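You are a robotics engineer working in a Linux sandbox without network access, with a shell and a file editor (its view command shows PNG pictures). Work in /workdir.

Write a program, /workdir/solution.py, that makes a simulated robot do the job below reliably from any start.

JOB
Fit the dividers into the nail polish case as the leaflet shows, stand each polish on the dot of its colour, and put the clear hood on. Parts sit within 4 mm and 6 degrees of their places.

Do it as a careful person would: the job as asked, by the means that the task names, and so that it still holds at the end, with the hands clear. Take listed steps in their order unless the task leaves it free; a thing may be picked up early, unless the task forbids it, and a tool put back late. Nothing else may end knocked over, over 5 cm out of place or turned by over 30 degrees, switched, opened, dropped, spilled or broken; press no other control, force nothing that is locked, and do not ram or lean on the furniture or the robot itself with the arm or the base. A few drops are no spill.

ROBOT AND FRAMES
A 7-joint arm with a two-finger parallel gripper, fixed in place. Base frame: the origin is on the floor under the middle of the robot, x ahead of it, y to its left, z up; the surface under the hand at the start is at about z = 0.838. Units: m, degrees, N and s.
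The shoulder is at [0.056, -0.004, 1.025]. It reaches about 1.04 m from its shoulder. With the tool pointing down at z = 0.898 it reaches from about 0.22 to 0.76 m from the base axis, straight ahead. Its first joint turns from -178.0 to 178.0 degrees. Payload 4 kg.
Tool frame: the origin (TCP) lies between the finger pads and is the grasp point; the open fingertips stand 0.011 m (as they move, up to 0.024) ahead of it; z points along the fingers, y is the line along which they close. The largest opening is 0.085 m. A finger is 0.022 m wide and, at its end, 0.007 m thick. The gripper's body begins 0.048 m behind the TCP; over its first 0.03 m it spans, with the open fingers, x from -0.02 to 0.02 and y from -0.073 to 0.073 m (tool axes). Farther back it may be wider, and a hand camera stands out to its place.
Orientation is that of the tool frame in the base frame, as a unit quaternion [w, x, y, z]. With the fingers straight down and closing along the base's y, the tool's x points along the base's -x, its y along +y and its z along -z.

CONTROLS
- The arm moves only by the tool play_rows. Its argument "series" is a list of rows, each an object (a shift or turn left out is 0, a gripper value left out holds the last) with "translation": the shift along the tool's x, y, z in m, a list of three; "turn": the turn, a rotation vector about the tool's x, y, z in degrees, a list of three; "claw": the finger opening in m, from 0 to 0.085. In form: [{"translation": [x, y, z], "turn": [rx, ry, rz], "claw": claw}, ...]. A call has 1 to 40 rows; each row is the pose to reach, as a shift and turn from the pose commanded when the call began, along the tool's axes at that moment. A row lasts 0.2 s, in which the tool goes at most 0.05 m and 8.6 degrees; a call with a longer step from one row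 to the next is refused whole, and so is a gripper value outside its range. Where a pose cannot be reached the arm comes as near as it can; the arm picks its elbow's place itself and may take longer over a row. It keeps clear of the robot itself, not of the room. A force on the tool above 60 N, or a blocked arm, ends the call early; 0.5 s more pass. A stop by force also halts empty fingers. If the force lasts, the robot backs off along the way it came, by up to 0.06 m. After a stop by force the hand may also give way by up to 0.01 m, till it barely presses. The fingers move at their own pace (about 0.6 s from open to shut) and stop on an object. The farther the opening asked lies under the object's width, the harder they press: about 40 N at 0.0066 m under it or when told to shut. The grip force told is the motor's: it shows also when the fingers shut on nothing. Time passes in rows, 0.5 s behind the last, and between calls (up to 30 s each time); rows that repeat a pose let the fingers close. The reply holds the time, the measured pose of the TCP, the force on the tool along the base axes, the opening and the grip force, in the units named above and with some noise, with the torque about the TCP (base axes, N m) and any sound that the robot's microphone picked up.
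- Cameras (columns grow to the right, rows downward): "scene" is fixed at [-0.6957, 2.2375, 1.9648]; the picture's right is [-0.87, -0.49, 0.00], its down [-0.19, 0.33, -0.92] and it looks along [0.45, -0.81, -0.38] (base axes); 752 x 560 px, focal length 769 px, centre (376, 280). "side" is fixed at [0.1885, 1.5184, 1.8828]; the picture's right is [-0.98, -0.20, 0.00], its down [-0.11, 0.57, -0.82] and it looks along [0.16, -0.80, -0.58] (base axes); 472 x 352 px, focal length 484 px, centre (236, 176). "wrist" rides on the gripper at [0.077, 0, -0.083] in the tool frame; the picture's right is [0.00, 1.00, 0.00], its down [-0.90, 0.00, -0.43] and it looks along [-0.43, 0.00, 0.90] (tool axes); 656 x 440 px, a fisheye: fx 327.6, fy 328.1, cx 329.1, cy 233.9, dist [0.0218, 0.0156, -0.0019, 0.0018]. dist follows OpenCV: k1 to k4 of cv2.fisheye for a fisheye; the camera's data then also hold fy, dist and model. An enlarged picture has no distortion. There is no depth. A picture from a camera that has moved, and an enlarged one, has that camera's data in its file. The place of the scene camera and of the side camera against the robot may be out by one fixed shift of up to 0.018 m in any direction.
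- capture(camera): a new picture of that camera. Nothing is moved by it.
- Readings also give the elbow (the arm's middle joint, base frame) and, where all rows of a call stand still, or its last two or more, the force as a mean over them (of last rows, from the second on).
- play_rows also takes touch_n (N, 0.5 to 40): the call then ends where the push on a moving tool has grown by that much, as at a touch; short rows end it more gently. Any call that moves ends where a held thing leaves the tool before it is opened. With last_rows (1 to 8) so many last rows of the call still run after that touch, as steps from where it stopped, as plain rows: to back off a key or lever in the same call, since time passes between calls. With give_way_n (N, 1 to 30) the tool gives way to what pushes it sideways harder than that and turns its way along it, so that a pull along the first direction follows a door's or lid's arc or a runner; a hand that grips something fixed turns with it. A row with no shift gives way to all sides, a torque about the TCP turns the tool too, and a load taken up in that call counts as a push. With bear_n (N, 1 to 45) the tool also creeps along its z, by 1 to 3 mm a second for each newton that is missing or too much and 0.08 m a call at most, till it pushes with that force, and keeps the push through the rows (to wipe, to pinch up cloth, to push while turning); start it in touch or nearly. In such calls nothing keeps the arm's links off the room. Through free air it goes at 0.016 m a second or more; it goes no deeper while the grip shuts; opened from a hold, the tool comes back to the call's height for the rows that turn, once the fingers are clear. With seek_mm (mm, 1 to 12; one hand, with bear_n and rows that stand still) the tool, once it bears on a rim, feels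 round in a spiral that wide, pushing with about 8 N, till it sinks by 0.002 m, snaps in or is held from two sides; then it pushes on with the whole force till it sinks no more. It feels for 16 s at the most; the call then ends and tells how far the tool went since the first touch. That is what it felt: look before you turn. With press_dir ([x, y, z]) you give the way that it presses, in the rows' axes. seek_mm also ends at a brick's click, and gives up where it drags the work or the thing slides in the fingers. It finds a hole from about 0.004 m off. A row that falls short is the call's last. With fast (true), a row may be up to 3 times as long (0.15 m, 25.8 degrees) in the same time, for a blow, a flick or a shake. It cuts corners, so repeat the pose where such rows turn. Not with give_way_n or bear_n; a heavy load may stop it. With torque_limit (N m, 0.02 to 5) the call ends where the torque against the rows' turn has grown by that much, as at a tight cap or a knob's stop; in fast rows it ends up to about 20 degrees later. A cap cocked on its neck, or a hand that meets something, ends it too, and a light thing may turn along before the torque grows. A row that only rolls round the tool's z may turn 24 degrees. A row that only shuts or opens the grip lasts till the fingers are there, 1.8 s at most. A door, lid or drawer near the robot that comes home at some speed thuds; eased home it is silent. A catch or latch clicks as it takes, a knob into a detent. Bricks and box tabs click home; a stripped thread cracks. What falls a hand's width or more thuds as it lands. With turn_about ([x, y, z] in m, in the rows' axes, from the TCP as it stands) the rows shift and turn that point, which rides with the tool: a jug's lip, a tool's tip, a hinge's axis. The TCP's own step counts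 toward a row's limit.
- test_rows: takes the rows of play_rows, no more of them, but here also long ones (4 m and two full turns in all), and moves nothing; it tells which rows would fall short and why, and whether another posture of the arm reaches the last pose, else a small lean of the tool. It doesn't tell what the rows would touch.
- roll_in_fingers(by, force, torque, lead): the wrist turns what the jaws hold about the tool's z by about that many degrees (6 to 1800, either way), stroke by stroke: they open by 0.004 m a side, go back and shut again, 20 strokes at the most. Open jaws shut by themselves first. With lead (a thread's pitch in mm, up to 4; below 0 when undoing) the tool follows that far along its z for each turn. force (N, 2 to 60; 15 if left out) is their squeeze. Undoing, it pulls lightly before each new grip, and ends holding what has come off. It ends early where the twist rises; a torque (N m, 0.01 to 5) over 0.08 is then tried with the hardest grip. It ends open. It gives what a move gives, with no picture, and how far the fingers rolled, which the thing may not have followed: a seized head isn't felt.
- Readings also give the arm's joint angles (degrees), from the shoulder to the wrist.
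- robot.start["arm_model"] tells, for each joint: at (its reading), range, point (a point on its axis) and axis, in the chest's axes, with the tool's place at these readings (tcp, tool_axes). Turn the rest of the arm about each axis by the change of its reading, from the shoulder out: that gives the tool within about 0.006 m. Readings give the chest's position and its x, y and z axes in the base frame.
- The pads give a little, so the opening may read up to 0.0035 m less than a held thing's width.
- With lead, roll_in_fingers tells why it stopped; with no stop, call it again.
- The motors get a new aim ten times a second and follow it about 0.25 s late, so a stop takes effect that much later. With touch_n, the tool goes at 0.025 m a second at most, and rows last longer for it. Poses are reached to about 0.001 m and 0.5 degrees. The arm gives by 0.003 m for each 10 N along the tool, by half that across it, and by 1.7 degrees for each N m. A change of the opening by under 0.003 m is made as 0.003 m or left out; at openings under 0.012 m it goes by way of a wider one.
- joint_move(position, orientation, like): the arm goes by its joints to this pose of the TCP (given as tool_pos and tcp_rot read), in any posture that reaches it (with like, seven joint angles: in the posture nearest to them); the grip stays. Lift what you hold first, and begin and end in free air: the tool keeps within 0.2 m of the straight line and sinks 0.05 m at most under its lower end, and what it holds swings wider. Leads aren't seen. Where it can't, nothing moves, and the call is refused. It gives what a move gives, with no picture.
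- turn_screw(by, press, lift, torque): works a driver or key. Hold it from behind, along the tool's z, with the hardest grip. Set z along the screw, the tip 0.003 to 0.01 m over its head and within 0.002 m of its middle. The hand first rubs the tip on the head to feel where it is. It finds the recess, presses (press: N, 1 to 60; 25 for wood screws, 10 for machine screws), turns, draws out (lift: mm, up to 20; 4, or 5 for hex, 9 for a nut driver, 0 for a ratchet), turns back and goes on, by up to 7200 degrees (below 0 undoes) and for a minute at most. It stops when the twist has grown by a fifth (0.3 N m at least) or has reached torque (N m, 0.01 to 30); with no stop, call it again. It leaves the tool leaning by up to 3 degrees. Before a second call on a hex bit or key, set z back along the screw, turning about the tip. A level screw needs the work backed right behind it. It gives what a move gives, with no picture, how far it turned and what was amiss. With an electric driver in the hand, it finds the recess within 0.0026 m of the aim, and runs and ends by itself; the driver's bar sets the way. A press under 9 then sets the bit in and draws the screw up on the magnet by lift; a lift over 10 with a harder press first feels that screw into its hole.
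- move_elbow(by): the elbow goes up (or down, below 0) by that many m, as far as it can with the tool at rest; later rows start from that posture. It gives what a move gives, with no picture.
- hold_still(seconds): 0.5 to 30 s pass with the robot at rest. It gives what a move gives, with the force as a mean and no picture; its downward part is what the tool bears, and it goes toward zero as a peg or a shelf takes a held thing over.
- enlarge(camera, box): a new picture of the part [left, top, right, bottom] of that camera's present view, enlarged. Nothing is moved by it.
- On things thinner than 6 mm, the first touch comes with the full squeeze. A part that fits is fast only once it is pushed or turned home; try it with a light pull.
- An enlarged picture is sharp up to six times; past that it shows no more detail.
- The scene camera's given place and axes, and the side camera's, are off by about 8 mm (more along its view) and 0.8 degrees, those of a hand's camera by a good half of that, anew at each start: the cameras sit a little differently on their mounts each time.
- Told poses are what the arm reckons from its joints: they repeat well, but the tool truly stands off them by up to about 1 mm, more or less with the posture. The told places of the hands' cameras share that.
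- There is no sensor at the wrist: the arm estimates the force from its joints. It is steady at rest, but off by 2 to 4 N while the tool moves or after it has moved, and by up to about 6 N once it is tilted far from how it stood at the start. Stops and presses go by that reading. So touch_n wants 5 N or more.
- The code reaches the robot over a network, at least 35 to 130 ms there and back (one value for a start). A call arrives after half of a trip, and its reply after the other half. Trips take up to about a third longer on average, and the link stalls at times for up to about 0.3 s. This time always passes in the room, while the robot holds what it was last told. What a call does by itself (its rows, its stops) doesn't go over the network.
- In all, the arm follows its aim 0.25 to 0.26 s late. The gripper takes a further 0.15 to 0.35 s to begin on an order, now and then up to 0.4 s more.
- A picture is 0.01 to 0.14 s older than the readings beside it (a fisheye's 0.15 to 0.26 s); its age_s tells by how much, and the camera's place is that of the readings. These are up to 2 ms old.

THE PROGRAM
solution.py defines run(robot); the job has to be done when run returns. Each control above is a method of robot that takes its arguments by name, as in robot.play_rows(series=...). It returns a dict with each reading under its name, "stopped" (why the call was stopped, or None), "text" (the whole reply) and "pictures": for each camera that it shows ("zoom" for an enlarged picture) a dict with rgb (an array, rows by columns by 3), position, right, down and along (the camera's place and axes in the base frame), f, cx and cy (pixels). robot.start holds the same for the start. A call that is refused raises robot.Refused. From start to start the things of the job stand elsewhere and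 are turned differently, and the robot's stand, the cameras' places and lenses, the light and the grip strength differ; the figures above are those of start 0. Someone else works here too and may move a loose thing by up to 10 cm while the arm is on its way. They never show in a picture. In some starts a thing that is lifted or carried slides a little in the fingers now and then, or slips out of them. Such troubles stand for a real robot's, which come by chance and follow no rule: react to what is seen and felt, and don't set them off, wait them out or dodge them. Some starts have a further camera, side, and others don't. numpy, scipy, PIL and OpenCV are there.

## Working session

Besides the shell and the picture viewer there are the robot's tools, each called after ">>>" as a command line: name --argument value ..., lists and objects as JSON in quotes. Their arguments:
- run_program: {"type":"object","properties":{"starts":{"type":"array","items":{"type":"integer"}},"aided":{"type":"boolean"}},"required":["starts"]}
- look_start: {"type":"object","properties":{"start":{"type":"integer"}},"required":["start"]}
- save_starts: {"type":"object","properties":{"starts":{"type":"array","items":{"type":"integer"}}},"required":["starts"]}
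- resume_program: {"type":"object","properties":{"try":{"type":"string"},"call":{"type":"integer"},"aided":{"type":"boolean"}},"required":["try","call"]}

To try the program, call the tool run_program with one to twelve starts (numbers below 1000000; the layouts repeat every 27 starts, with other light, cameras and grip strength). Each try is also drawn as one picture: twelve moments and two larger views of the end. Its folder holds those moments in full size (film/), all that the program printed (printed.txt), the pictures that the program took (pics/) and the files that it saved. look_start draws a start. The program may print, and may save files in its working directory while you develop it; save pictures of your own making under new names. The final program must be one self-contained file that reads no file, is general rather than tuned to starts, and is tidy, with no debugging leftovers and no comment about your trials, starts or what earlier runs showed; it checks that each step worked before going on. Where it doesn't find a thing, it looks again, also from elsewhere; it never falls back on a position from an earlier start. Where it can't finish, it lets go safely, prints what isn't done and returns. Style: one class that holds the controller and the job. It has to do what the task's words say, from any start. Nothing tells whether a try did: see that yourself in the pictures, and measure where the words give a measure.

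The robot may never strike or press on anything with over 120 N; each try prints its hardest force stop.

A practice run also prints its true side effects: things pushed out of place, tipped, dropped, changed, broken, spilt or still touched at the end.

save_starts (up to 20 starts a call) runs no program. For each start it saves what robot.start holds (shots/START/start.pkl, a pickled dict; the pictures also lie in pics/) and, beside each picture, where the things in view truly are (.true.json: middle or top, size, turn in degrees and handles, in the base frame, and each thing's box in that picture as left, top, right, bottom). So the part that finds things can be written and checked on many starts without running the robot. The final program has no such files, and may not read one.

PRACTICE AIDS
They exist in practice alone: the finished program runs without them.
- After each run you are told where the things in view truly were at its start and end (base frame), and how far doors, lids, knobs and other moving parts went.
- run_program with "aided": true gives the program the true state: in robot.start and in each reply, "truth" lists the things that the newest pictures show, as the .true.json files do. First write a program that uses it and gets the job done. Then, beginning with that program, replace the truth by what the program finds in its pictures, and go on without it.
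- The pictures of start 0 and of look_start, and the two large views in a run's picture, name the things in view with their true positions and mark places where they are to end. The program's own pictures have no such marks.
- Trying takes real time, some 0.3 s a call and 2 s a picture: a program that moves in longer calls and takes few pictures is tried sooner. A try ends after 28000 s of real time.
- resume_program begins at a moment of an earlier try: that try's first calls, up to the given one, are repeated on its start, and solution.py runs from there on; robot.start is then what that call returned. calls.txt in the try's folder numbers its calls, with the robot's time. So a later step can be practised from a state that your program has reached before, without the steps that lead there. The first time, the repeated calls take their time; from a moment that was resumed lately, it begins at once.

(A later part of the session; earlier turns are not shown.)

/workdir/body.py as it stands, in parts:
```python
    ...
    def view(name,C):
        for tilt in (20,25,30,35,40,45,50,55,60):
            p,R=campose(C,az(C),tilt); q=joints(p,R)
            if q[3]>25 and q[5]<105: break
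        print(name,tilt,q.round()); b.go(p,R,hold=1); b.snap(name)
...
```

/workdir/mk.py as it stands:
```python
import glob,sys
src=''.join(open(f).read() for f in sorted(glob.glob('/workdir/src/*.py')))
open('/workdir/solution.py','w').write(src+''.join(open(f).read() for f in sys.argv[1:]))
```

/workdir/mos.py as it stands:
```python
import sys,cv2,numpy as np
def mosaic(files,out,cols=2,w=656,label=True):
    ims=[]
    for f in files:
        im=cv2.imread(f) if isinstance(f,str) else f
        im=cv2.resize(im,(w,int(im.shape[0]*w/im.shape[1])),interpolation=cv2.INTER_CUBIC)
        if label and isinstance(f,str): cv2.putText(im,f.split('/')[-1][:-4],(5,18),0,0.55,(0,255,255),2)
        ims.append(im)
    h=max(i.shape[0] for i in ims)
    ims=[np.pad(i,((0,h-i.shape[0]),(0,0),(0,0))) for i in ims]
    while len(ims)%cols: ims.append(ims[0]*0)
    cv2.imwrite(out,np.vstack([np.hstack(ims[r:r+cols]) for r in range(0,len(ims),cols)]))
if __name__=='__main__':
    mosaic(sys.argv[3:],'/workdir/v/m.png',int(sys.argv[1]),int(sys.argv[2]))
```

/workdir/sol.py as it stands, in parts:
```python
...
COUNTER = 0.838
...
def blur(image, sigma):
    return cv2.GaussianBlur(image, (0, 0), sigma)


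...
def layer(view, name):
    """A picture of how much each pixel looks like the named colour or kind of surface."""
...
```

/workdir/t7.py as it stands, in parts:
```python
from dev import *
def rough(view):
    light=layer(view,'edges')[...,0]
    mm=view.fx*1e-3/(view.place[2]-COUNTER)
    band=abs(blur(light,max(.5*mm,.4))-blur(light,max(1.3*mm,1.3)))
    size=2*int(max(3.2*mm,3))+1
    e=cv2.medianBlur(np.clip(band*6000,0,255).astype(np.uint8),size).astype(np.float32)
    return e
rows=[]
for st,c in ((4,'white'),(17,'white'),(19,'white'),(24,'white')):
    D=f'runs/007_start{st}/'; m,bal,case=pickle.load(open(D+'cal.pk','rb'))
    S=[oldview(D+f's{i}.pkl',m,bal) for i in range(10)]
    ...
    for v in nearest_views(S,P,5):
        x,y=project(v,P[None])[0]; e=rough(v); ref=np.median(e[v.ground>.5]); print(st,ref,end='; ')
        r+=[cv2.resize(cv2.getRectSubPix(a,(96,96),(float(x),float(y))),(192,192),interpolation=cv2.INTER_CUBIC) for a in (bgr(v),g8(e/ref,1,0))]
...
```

View /workdir/v/m.png

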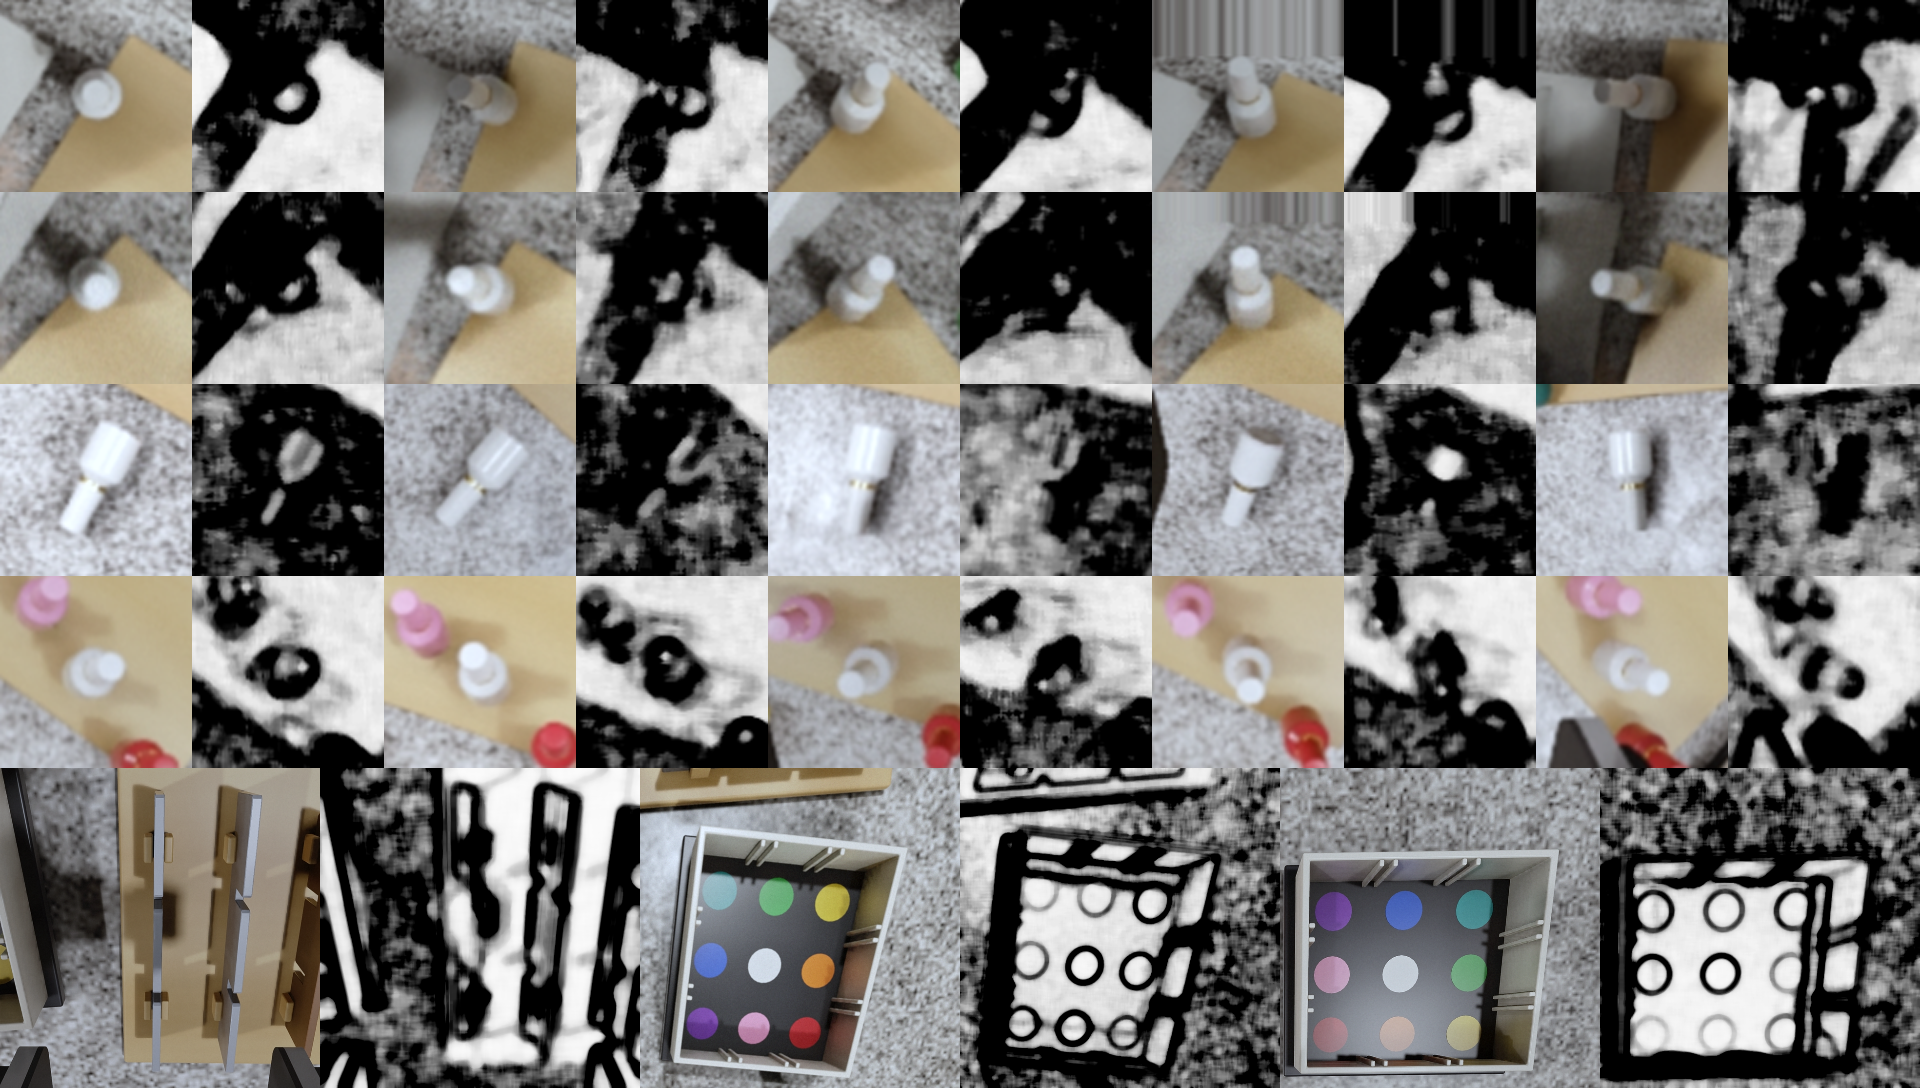

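```bash
cd /workdir && python3 - <<'E'
s=open('t7.py').read()
a=s.index("def rough"); b=s.index("rows=[]")
s=s[:a]+'''def rough(view):
    light=layer(view,'edges')[...,0].copy()
    mm=view.fx*1e-3/(view.place[2]-COUNTER)
    n=2*int(max(3*mm,2))+1
    # dark in every direction: speckles, not lines
    ks=[np.ones((1,n),np.uint8),np.ones((n,1),np.uint8),np.eye(n,dtype=np.uint8),np.eye(n,dtype=np.uint8)[::-1].copy()]
    spots=np.min([cv2.morphologyEx(light,cv2.MORPH_BLACKHAT,k) for k in ks],0)
    n=2*int(max(3.5*mm,3))+1
    return blur(cv2.morphologyEx(spots,cv2.MORPH_CLOSE,cv2.getStructuringElement(cv2.MORPH_ELLIPSE,(n,n))),1.0)
'''+s[b:]
s=s.replace("print(st,ref,end='; ')","print(st,'%.3f'%ref,end='; ')")
open('t7.py','w').write(s)
E
python3 t7.py
```

```text
4 0.010; 4 0.010; 4 0.008; 4 0.008; 4 0.010; 17 0.005; 17 0.005; 17 0.004; 17 0.004; 17 0.005; 19 0.012; 19 0.012; 19 0.011; 19 0.015; 19 0.012; 24 0.006; 24 0.006; 24 0.008; 24 0.007; 24 0.006; [0.01018525 0.01714521 0.06027757 0.12392482]
[0.007399   0.01906257 0.04648661 0.08762074]
[0.00974966 0.01831921 0.05875378 0.09888198]
```

View /workdir/v/m.png

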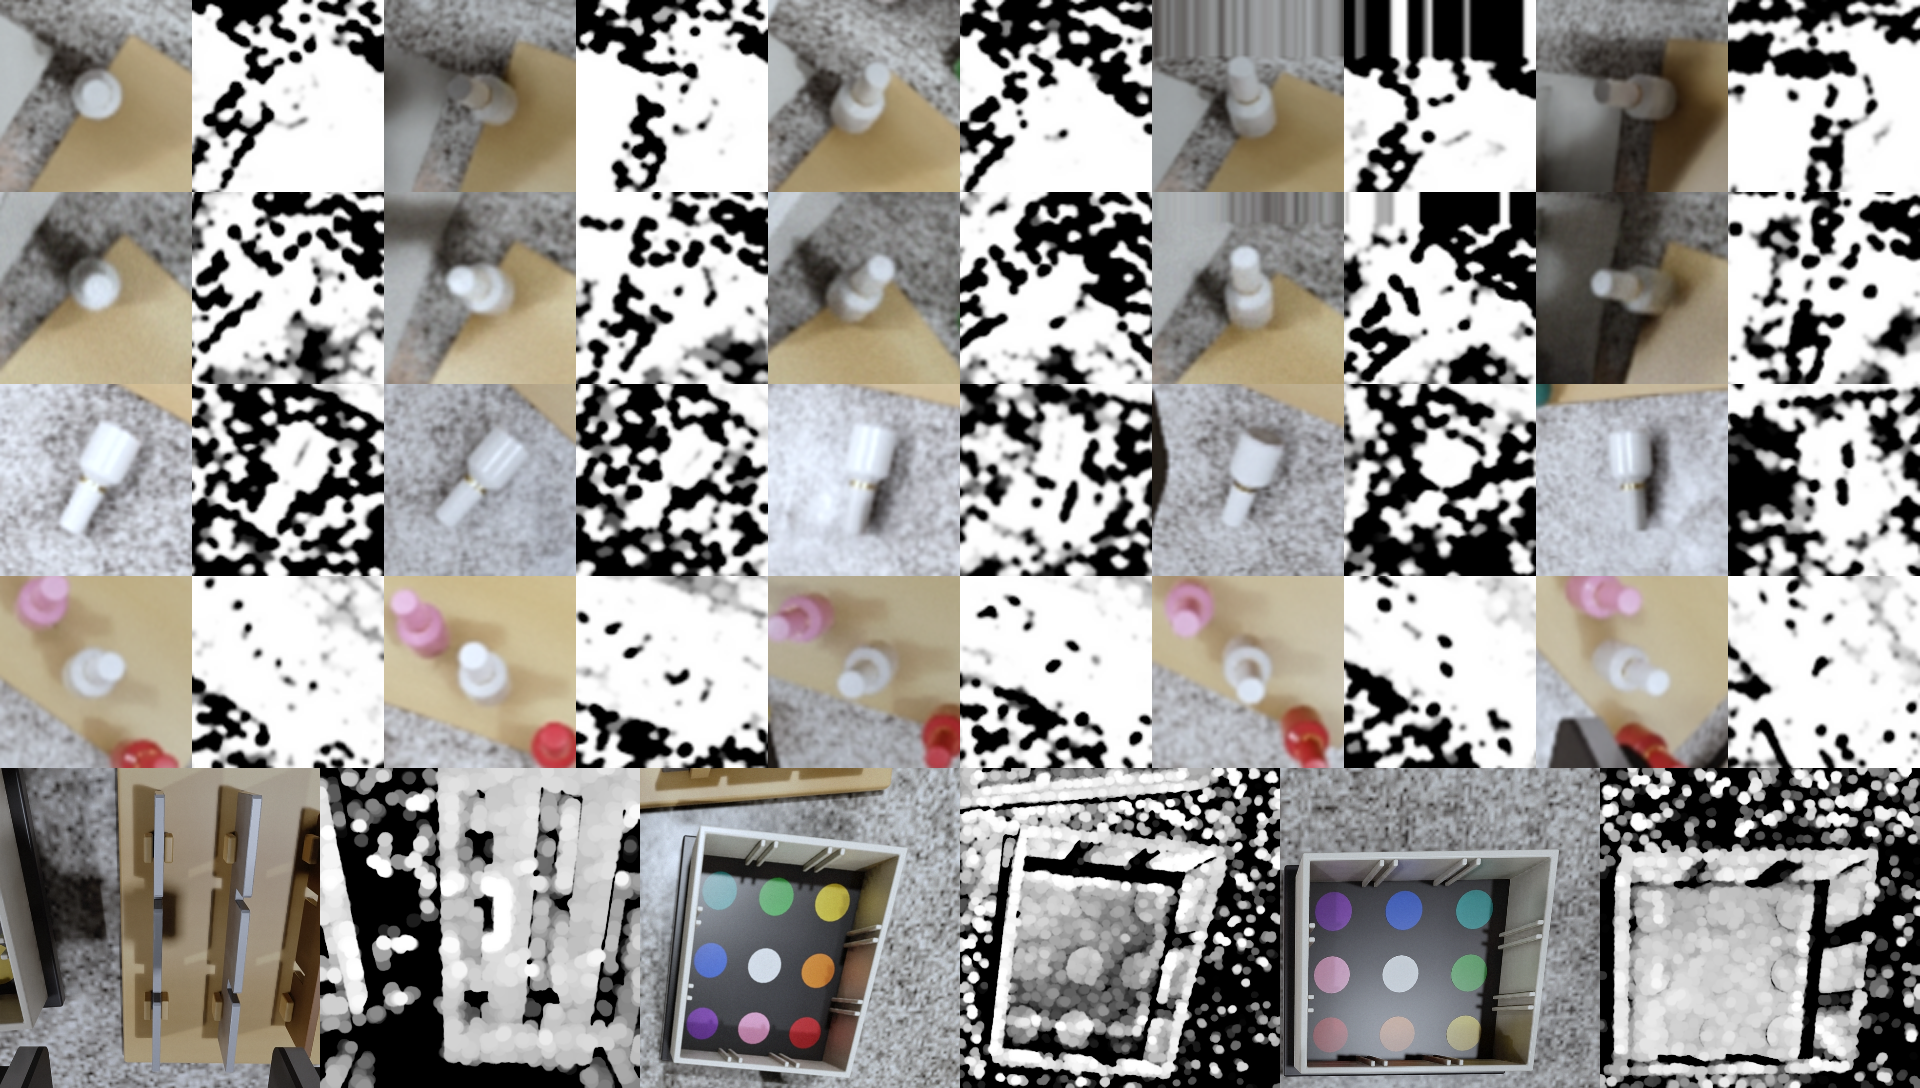

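```bash
cd /workdir && ls && wc -l src/* x1.py x1b.py dev.py mk.py
```

```text
all.txt
base.py
body.py
dev.py
geo.py
m1.py
m2.py
m3.py
m4.py
mk.py
mos.py
per8.npy
pics
runs
shots
sol.py
solution.py
src
start0
t1.py
t2.py
t3.py
t4.py
t5.py
t6.py
t7.py
t8.py
tr.py
v
x1.py
x1b.py
x8.npy
x8b.npy
  254 src/a_head.py
  233 src/b_fit.py
  117 src/c_find.py
  163 src/d_room.py
   63 src/e_arm.py
   77 x1.py
   40 x1b.py
   23 dev.py
    3 mk.py
  973 total
```

```bash
cd /workdir && cat src/a_head.py src/b_fit.py
```

```text
"""Assemble the nail polish case: dividers, nine polishes, hood."""
from types import SimpleNamespace as Record

import cv2
import numpy as np
from scipy import ndimage
from scipy.optimize import least_squares
from scipy.spatial.transform import Rotation

# Measures in m. Heights of parts count from their own foot.
COUNTER = 0.838
BOARD = COUNTER + 0.008
FLOOR = COUNTER + 0.012
WALL = 0.034
BASE = np.array([0.078, 0.069])
RIM = np.array([0.0707, 0.0616])
PITCH = np.array([0.046, 0.040])
DOT = 0.012
PLATE = 0.004
LENGTH = {'grey': 0.1312, 'brown': 0.1132}
SLOT = {'grey': 0.023, 'brown': 0.020}
HOOD = np.array([0.0755, 0.0665, 0.0787])
KNOB, KNOB_TOP = 0.012, 0.104
BODY = np.array([[0.0, 0.0135], [0.002, 0.0148], [0.029, 0.0148], [0.031, 0.0135], [0.036, 0.008]])
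CAP = np.array([[0.037, 0.0082], [0.0705, 0.0076], [0.072, 0.006]])

# The leaflet's order, with each dot's place in the case's own axes.
DOTS = {'teal': (1, 1), 'blue': (0, 1), 'purple': (-1, 1),
        'green': (1, 0), 'white': (0, 0), 'pink': (-1, 0),
        'yellow': (1, -1), 'orange': (0, -1), 'red': (-1, -1)}
# A colour's range of hue, how softly that ends, and the saturations at which it is full and gone again.
PAINT = {'teal': (165, 192, 10, 0.33, 2), 'blue': (215, 240, 10, 0.40, 2), 'purple': (262, 292, 10, 0.40, 2),
         'green': (95, 145, 12, 0.36, 2), 'pink': (308, 343, 8, 0.18, 0.62), 'yellow': (51, 66, 4, 0.38, 2),
         'orange': (20, 34, 4, 0.52, 2), 'red': (348, 371, 7, 0.52, 2), 'wood': (37, 48, 4, 0.20, 0.8),
         'brown': (8, 30, 5, 0.30, 2), 'brass': (44, 58, 4, 0.48, 2)}

UP = np.array([0.0, 0.0, 1.0])
CAMERA = np.array([0.077, 0.0, -0.083])
CAMERA_AXES = np.array([[0.0, -0.9028, -0.43], [1.0, 0.0, 0.0], [0.0, -0.43, 0.9028]])
OPEN = 0.085


# ------------------------------------------------------------------ geometry

def unit(v):
    return v / np.maximum(np.linalg.norm(v, axis=-1, keepdims=True), 1e-12)


def ramp(x, low, high):
    return np.clip((x - low) / (high - low), 0.0, 1.0)


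def wrap(angle, period=2 * np.pi):
    return (angle + period / 2) % period - period / 2


def spin(vector):
    return cv2.Rodrigues(np.asarray(vector, float))[0]


def turn_of(axes):
    return Rotation.from_matrix(axes).as_rotvec()


def heading(angle):
    return np.array([np.cos(angle), np.sin(angle), 0.0])


def azimuth(v):
    return np.arctan2(v[1], v[0])


def level(point, z):
    return np.array([point[0], point[1], z])


def pose(place, axes):
    matrix = np.eye(4)
    matrix[:3, :3], matrix[:3, 3] = axes, place
    return matrix


def flat_pose(x, y, z, yaw):
    return pose([x, y, z], spin(yaw * UP))


def shifted(frame, shift):
    return pose(frame[:3, 3] + shift, frame[:3, :3])


def nudged(frame, change):
    """The frame shifted along, and turned about, its own axes."""
    return frame @ pose(change[:3], spin(change[3:6]))


def carry(frame, points):
    return points @ frame[:3, :3].T + frame[:3, 3]


def tilt_of(frame):
    return np.degrees(np.arccos(np.clip(frame[2, 2], -1, 1)))


def along(axis):
    """Axes whose z is the given direction."""
    x = unit(np.cross(axis, UP)) if abs(axis[2]) < 0.9 else unit(np.cross([0.0, 1.0, 0.0], axis))
    return np.column_stack([x, np.cross(axis, x), axis])


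def hand_axes(yaw, lean=0.0):
    """Fingers down, the tool's x along yaw, the fingers leaning that way by lean."""
    return spin(yaw * UP) @ np.diag([1.0, -1.0, -1.0]) @ spin([0.0, lean, 0.0])


def reach_of_tips(opening):
    """How far the fingertips stand ahead of the TCP."""
    return 0.024 - 0.93 * (0.0571 - np.sqrt(0.0571 ** 2 - (opening / 2 - 0.005) ** 2))


def corners(xs, ys, zs):
    return np.array([[x, y, z] for x in xs for y in ys for z in zs])


def finger_hulls(opening):
    """The fingers and their links as convex point sets in the tool's axes."""
    y, tip = opening / 2, reach_of_tips(opening)
    knee = 0.062 + 0.011 * opening / OPEN
    hulls = [np.vstack([corners((-0.011, 0.011), (y, y + 0.0075), (tip,)),
                        corners((-0.011, 0.011), (y, y + 0.013), (tip - 0.018, tip - 0.038))]),
             np.vstack([corners((-0.018, 0.018), (y, y + 0.029), (tip - 0.038,)),
                        corners((-0.02, 0.02), (0.004, knee), (-0.062, -0.078))])]
    return hulls + [hull * [1, -1, 1] for hull in hulls]


# ------------------------------------------------------------------ pictures

def project(view, points):
    local = (points - view.place) @ view.axes
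    x, y, z = local[..., 0], local[..., 1], local[..., 2]
    if view.dist is None:
        scale = 1 / np.maximum(z, 1e-3)
    else:
        radius = np.maximum(np.hypot(x, y), 1e-9)
        angle = np.arctan2(radius, z)
        scale = angle * np.polyval([*view.dist[::-1], 1.0], np.minimum(angle, 1.4) ** 2) / radius
    return np.stack([view.fx * x * scale + view.cx, view.fy * y * scale + view.cy], -1)


def sample(image, pixels):
    """The image's values at these pixels, 0 outside it."""
    flat = np.clip(pixels.reshape(-1, 2), -9, 9999).astype(np.float32)
    grid = np.vstack([flat, np.zeros((-len(flat) % 1024, 2), np.float32)]).reshape(-1, 1024, 2)
    values = cv2.remap(image, grid, None, cv2.INTER_LINEAR)
    return values.reshape(-1, *image.shape[2:])[:len(flat)].reshape(*pixels.shape[:-1], *image.shape[2:])


def blur(image, sigma):
    return cv2.GaussianBlur(image, (0, 0), sigma)


def aim(view, mount):
    """Set the view's place and axes from the told ones and the camera's error on its mount."""
    true = nudged(view.told, mount)
    view.place, view.axes = true[:3, 3], true[:3, :3]
    view.tool = view.told @ np.linalg.inv(pose(CAMERA, CAMERA_AXES))


def read_view(picture, mount, balance, opening):
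    left, _, right = np.linalg.svd(np.column_stack([picture[k] for k in ('right', 'down', 'along')]))
    fisheye = picture.get('model') == 'fisheye'
    view = Record(told=pose(picture['position'], left @ right), fx=picture['f'],
                  fy=picture.get('fy', picture['f']), cx=picture['cx'] - 0.3 * fisheye,
                  cy=picture['cy'] - 0.4 * fisheye, dist=np.array(picture['dist']) if fisheye else None,
                  rgb=picture['rgb'].astype(np.float32) * np.float32(balance), layers={}, ground=None)
    aim(view, mount)
    clear = np.ones(view.rgb.shape[:2], np.uint8)
    for hull in finger_hulls(opening) + [corners((-0.021, 0.021), (-0.043, 0.043), (-0.048, -0.078))]:
        dense = (hull[:, None, None] + np.linspace(0, 1, 5)[:, None] * (hull - hull[:, None])[:, :, None])
        pixels = np.clip(project(view, carry(view.tool, dense.reshape(-1, 3))), -2e4, 2e4)
        cv2.fillConvexPoly(clear, cv2.convexHull(pixels.round().astype(np.int32)), 0)
    margin = 2 * int(0.012 * view.fx) + 1
    view.clear = cv2.erode(clear, np.ones((margin, margin), np.uint8)).astype(np.float32)
    return view


def layer(view, name):
    """A picture of how much each pixel looks like the named colour or kind of surface."""
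    if name in view.layers:
        return view.layers[name]
    if name == 'hsv':
        image = cv2.cvtColor(blur(view.rgb, 0.8), cv2.COLOR_RGB2HSV)
    elif name == 'log':
        image = np.log(blur(view.rgb, 0.7) + 0.1)
    elif name == 'edges':
        red, green, blue = cv2.split(layer(view, 'log'))
        image = cv2.merge([(red + green + blue) / 3, 2 * (red - green), 2 * (green - blue)])
    elif name == 'light':
        image = np.log(layer(view, 'hsv')[..., 2] + 0.1)
    elif name == 'tint':
        image = layer(view, 'log') @ np.float32([2.5, -5, 2.5])
    else:
        hue, saturation, value = cv2.split(layer(view, 'hsv'))
        if name == 'dark':
            image = ramp(value, 0.75, 0.4) * ramp(saturation, 0.45, 0.3)
        elif name in ('white', 'grey'):
            image = ramp(saturation, 0.24, 0.14) * ramp(layer(view, 'log') @ np.float32([0.5, 0.5, -1]), 0.16, 0.07)
            image *= ramp(value, 0.4, 0.7) if name == 'white' else ramp(value, 1.35, 1.15)
            if view.ground is not None:
                image *= 1 - view.ground
        else:
            low, high, soft, full, gone = PAINT[name]
            image = (ramp(abs(wrap(hue - (low + high) / 2, 360)) - (high - low) / 2, soft, 0) * ramp(value, 0.05, 0.12)
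                     * ramp(saturation, 0.6 * full, full) * ramp(saturation, gone, gone - 0.12))
    view.layers[name] = image.astype(np.float32)
    return view.layers[name]


def plan_grid(low, high, step):
    xs, ys = np.arange(low[0], high[0], step), np.arange(low[1], high[1], step)
    return np.stack([*np.meshgrid(xs, ys), np.zeros((len(ys), len(xs)))], -1).astype(np.float32)


def plan_map(views, name, grid, z):
    """A layer seen from above on the plane at z, as a mean over the views."""
    total, weight = 0.0, 0.3
    for view in views:
        pixels = project(view, grid + z * UP)
        clear = sample(view.clear, pixels)
        total, weight = total + clear * sample(layer(view, name), pixels), weight + clear
    return (total / weight).astype(np.float32)


def peaks(score, count, apart):
    rows, columns = np.nonzero(score == ndimage.maximum_filter(score, apart))
    order = np.argsort(-score[rows, columns])[:count]
    return list(zip(rows[order], columns[order]))


def scan(views, pattern, centre, reach, yaws, count, step=0.002):
    """The best (score, x, y, yaw) of a pattern of (layer, z, points, weight) near the centre."""
    half = int(max(np.linalg.norm(points, axis=1).max() for _, _, points, _ in pattern) / step) + 2
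    grid = plan_grid(centre[:2] - reach - half * step, centre[:2] + reach + half * step, step)
    maps = {key: blur(plan_map(views, key[0], grid, key[1]), 0.7) for key in {part[:2] for part in pattern}}
    rows, columns = grid.shape[0] - 2 * half, grid.shape[1] - 2 * half
    best, best_yaw = np.full((rows, columns), -9, np.float32), np.zeros((rows, columns))
    for yaw in yaws:
        score = np.zeros((rows, columns), np.float32)
        for name, z, points, weight in pattern:
            for i, j in np.round(points @ spin(yaw * UP)[:2, :2].T / step).astype(int) + half:
                score += maps[name, z][j:j + rows, i:i + columns] * np.float32(weight / len(points))
        best_yaw[score > best] = yaw
        best = np.maximum(best, score)
    return [(float(best[j, i]), *grid[j + half, i + half, :2].astype(float), best_yaw[j, i])
            for j, i in peaks(best, count, int(0.03 / step))]


# ------------------------------------------------------------------ outlines
# An outline gives, for a camera at `eye` in the thing's own axes, points on the thing's edges,
# the tangent at each (half the stretch that the point stands for) and the way out of the thing.

def line(start, end, out, spacing=0.008):
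    start, end = np.array(start, float), np.array(end, float)
    count = max(1, round(np.linalg.norm(end - start) / spacing))
    points = start + (np.arange(count)[:, None] + 0.5) / count * (end - start)
    return np.hstack([points, np.tile((end - start) / count * 0.45, (count, 1)), np.tile(out, (count, 1))])


def ring(centre, radius, count):
    out = np.array([heading(a) for a in np.arange(count) * 2 * np.pi / count])
    return np.hstack([centre + radius * out, np.cross(UP, out) * radius * 1.6 / count, out])


def frame_lines(half, z, inset=0.004, sign=1):
    (a, b), (c, d) = half, half - inset
    return np.vstack([line([-c, s * b, z], [c, s * b, z], [0, s * sign, 0]) for s in (-1, 1)]
                     + [line([s * a, -d, z], [s * a, d, z], [s * sign, 0, 0]) for s in (-1, 1)])


def box_edges(low, high, eye, creases=True, spacing=0.008):
    """The edges of a box that the eye sees: its silhouette and, if asked, those inside it."""
    found = []
    for k in range(3):
        i, j = (k + 1) % 3, (k + 2) % 3
        for si, sj in ((-1, -1), (-1, 1), (1, -1), (1, 1)):
            start, out = np.array(low, float), np.zeros(3)
            start[i], start[j] = (low, high)[si > 0][i], (low, high)[sj > 0][j]
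            out[i], out[j] = si, sj
            faces = int(si * (eye[i] - start[i]) > 0) + int(sj * (eye[j] - start[j]) > 0)
            if faces == 1 or (faces == 2 and creases):
                end = start.copy()
                end[k] = high[k]
                found.append(line(start, end, out, spacing))
    return np.vstack(found)


def behind(points, eye, z):
    """Where the lines from the eye to the points cross the height z."""
    return points[:, :2] + (eye[:2] - points[:, :2]) * (z - points[:, 2:3]) / (eye[2] - points[:, 2:3])


def dots_outline(eye, colours=DOTS):
    edges = np.vstack([ring(level(PITCH * DOTS[colour], 0.0), DOT, 16) for colour in colours])
    return edges[np.all(abs(behind(edges[:, :3], eye, WALL)) < RIM - 0.008, axis=1)]


def case_outline(eye):
    base = box_edges(level(-BASE, -0.012), level(BASE, 0.0), eye, creases=False)
    base = base[np.any(abs(behind(base[:, :3], eye, WALL)) > RIM + 0.002, axis=1)]
    return np.vstack([frame_lines(RIM, WALL), frame_lines(RIM - PLATE, WALL, sign=-1), base])


def divider_outline(eye, kind):
    half, slot = LENGTH[kind] / 2, SLOT[kind]
    edges = box_edges([-half, -PLATE / 2, 0.0], [half, PLATE / 2, WALL], eye, spacing=0.005)
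    open_side = WALL if kind == 'grey' else 0.0
    edges = edges[(abs(abs(edges[:, 0]) - slot) > 0.0045) | (abs(edges[:, 2] - open_side) > 1e-4)]
    near = np.sign(eye[1]) * PLATE / 2
    cuts = [line([x, near, WALL / 2], [x, near, open_side], [-side, 0, 0], 0.006)
            for side in (-1, 1) for x in (side * 0.0026 - slot, side * 0.0026 + slot)]
    if kind == 'grey':
        cuts += [line([x, -PLATE / 2, WALL], [x, PLATE / 2, WALL], [-side, 0, 0])
                 for side in (-1, 1) for x in (side * 0.0028 - slot, side * 0.0028 + slot)]
    return np.vstack([edges] + cuts)


def hood_outline(eye):
    return box_edges(level(-HOOD, 0.0), HOOD, eye, creases=False, spacing=0.012)


def turned_outline(eye, profile, spacing=0.006):
    """The silhouette of a convex turned part, given as rows of height and radius."""
    ray = unit(profile[:, 0].mean() * UP - eye)
    side = unit(np.cross(UP, ray) + [1e-9, 0.0, 0.0])
    ahead = np.cross(ray, side)
    angles = (np.arange(16) + 0.5) * np.pi / 8
    out = np.cos(angles)[:, None] * side + np.sin(angles)[:, None] * ahead
    rim = profile[np.argmax(out[:, 2:] * profile[:, 0] + np.hypot(out[:, :1], out[:, 1:2]) * profile[:, 1], 1)]
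    parts = [np.hstack([rim[:, :1] * UP + rim[:, 1:] * unit(out * [1, 1, 0]), np.cross(ray, out) * 0.0012, out])]
    first, last = profile[profile[:, 1] > 0.9 * profile[:, 1].max()][[0, -1], 0]
    for height in np.arange(first + 0.003, last - 0.002, spacing / max(ahead[2], 0.2)):
        radius = np.interp(height, *profile.T)
        parts += [np.hstack([height * UP + s * radius * side, ahead * 0.002, s * side])[None] for s in (-1, 1)]
    return np.vstack(parts)


def covered(points, eye, profile, margin):
    """Whether the eye sees the points within a turned part's silhouette."""
    rays = unit(points - eye)
    heights = np.linspace(profile[0, 0], profile[-1, 0], 12)
    crossings = eye + rays[:, None] * ((heights - eye[2]) / np.where(abs(rays[:, 2:]) < 1e-6, 1e-6, rays[:, 2:]))[..., None]
    return np.any(np.hypot(crossings[..., 0], crossings[..., 1]) < np.interp(heights, *profile.T) + margin, 1)


def polish_outline(eye):
    body, cap = turned_outline(eye, BODY), turned_outline(eye, CAP)
    return np.vstack([body[~covered(body[:, :3], eye, CAP, 0.002)], cap[~covered(cap[:, :3], eye, BODY, 0.002)]])


def knob_outline(eye):
    return turned_outline(eye, np.array([[KNOB_TOP - 0.018, KNOB], [KNOB_TOP - 0.002, KNOB], [KNOB_TOP, KNOB - 0.002]]))


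# ------------------------------------------------------------------ fitting

def eye_of(view, frame):
    return (view.place - frame[:3, 3]) @ frame[:3, :3]


def edge_probe(view, frame, outline):
    """The outline's points that the view shows, with their pixels, tangents and outward normals."""
    edges = outline(eye_of(view, frame))
    pixels, ahead, outside = project(view, carry(frame, np.stack(
        [edges[:, :3], edges[:, :3] + edges[:, 3:6], edges[:, :3] + 0.001 * edges[:, 6:]])))
    tangents = ahead - pixels
    normals = unit(tangents[:, ::-1] * [1, -1])
    normals *= np.where(np.sum(normals * (outside - pixels), 1) < 0, -1, 1)[:, None]
    seen = (sample(view.clear, pixels) > 0.99) & (np.linalg.norm(tangents, axis=1) > 0.7)
    return edges[seen, :3], pixels[seen], tangents[seen], normals[seen]


def edge_strength(view, name, pixels, tangents, normals, span):
    """How strong an edge crosses each normal, pixel by pixel from -span to span."""
    steps = np.arange(-span - 1, span + 2)
    spots = (pixels[:, None, None] + steps[:, None, None] * normals[:, None, None]
             + np.linspace(-1, 1, 5)[:, None] * tangents[:, None, None])
    values = sample(layer(view, name), spots).mean(2)
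    drop = values[:, :-2] - values[:, 2:]
    strength = np.linalg.norm(drop, axis=2) if drop.ndim == 3 else np.maximum(drop, 0)
    return strength * (sample(view.clear, spots[:, :, 2]) > 0.99)[:, 1:-1]


def nearest_edges(strength, expected, window):
    """The offset and strength of the best edge near each expected offset."""
    span, rows = strength.shape[1] // 2, np.arange(len(strength))
    offsets = np.arange(-span, span + 1)
    crest = np.zeros_like(strength)
    crest[:, 1:-1] = strength[:, 1:-1] * (strength[:, 1:-1] >= np.maximum(strength[:, :-2], strength[:, 2:]))
    near = np.exp(-0.5 * ((offsets - expected[:, None]) / np.reshape(window, (-1, 1))) ** 2)
    k = np.clip(np.argmax(np.sqrt(crest) * near, 1), 1, 2 * span - 1)
    before, top, after = strength[rows, k - 1], crest[rows, k], strength[rows, k + 1]
    return k - span + np.clip(0.5 * (before - after) / np.minimum(before - 2 * top + after, -1e-6), -1, 1), top


def fit(views, frame, cues, spread, rounds=3):
    """Fit a thing's pose to its edges. cues: (outline, layer, weight); spread: the doubt about the
    pose, three shifts in mm and three turns in degrees, in its own axes. Gives the pose and, from
    0 to 1, how well its edges are borne out."""
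    spread = np.array(spread, float) * np.repeat([1e-3, np.pi / 180], 3)
    random, total, support = np.random.default_rng(0), np.zeros(6), 0.0
    for stage in range(rounds):
        reach = 0.3 ** stage
        rows = []
        for view in views:
            for outline, name, weight in cues:
                points, pixels, tangents, normals = edge_probe(view, frame, outline)
                if not len(points):
                    continue
                moved = np.stack([carry(nudged(frame, 1e-4 * way), points) for way in np.eye(6)])
                slope = np.sum((project(view, moved) - pixels) * normals, 2).T * spread * 1e4
                scale = view.fx * 1e-3 / np.linalg.norm(carry(frame, points) - view.place, axis=1)
                rows.append((view, name, pixels, tangents, normals, slope, scale, np.full(len(points), weight)))
        if not rows:
            return frame, 0.0
        slope, scale, weight = (np.concatenate([row[k] for row in rows]) for k in (5, 6, 7))
        span = int(np.clip(2.5 * reach * np.linalg.norm(slope, axis=1).max(), 8, 120))
        strength = np.vstack([edge_strength(*row[:5], span) for row in rows])
        typical = max(np.median(strength.max(1)), 0.04)
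        merit = (strength / (strength + typical) * weight[:, None]).astype(np.float32)

        change, index = np.zeros(6), np.arange(len(slope))
        for width in reach * np.array([1.0, 0.5, 0.25, 0.1])[stage:]:
            smooth = ndimage.gaussian_filter1d(merit, max(0.7, 0.15 * width * np.median(np.linalg.norm(slope, axis=1))))
            trials = change + width * random.standard_normal((1200, 6)) * random.uniform(0, 1.3, (1200, 1))
            at = np.clip(np.round(trials @ slope.T).astype(int) + span, 0, 2 * span)
            change = trials[np.argmax(smooth[index, at].sum(1) / weight.sum() - 0.004 * ((total + trials) ** 2).sum(1))]

        window = np.maximum(1.2, 0.5 * scale)
        for _ in range(4):
            offset, top = nearest_edges(strength, slope @ change, window)
            sure = top / (top + 0.5 * typical)
            trust = weight * sure / (1 + ((offset - slope @ change) / (0.6 * window)) ** 2) ** 2 / window ** 2
            change = np.linalg.solve(slope.T * trust @ slope + np.eye(6), slope.T @ (trust * offset) - total)
        borne = ramp(abs(offset - slope @ change), 1.6 * window, 0.8 * window) * ramp(top, 0.02, 0.08)
        support = float(np.sum(weight * borne) / (weight.sum() + 5))
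        frame, total = nudged(frame, change * spread), total + change
    return frame, support


def contrast(views, frame, outline, name, depth=0.003):
    """How much more of a layer lies just inside the outline than just outside it."""
    inside, outside, count = 0.0, 0.0, 8.0
    for view in views:
        edges = outline(eye_of(view, frame))
        pixels = project(view, carry(frame, edges[:, :3] + np.reshape([-depth, depth], (2, 1, 1)) * unit(edges[:, 6:])))
        seen = sample(view.clear, pixels).min(0)
        values = sample(layer(view, name), pixels) * seen
        inside, outside, count = inside + values[0].sum(), outside + values[1].sum(), count + seen.sum()
    return float((inside - outside) / count)


def calibrate(views, case, mount):
    """Fit the camera's error on its mount, and the case's pose, to the dots in several views."""
    state = np.concatenate([mount, case[:3, 3], [azimuth(case[:3, 0])]])
    for window in (6.0, 3.0, 1.5):
        marks = []
        for view in views:
            aim(view, state[:6])
            seen, support = fit([view], flat_pose(*state[6:]), [(dots_outline, 'light', 1.0)],
                                np.array([1, 1, 1, 0.15, 0.15, 0.4]) * window, rounds=2)
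            points, pixels, tangents, normals = edge_probe(view, seen, dots_outline)
            if support > 0.5:
                offset, _ = nearest_edges(edge_strength(view, 'light', pixels, tangents, normals, 6), 0 * pixels[:, 0], 1.5)
                marks.append((view, points, pixels + offset[:, None] * normals, normals))

        def misfit(trial):
            errors = [trial[:3] / 0.004, trial[3:6] / 0.007, [(trial[8] - FLOOR) / 0.00005]]
            for mark_view, mark_points, mark_pixels, mark_normals in marks:
                aim(mark_view, trial[:6])
                error = np.sum((project(mark_view, carry(flat_pose(*trial[6:]), mark_points)) - mark_pixels) * mark_normals, 1)
                errors.append(error / (1 + (error / (2 * window)) ** 2) ** 0.25)
            return np.concatenate(errors)

        if len(marks) < 4:
            return None
        result = least_squares(misfit, state, x_scale=1e-3)
        state = result.x
    return (state[:6], flat_pose(*state[6:])) if np.median(abs(result.fun)) < 1.0 else None
```

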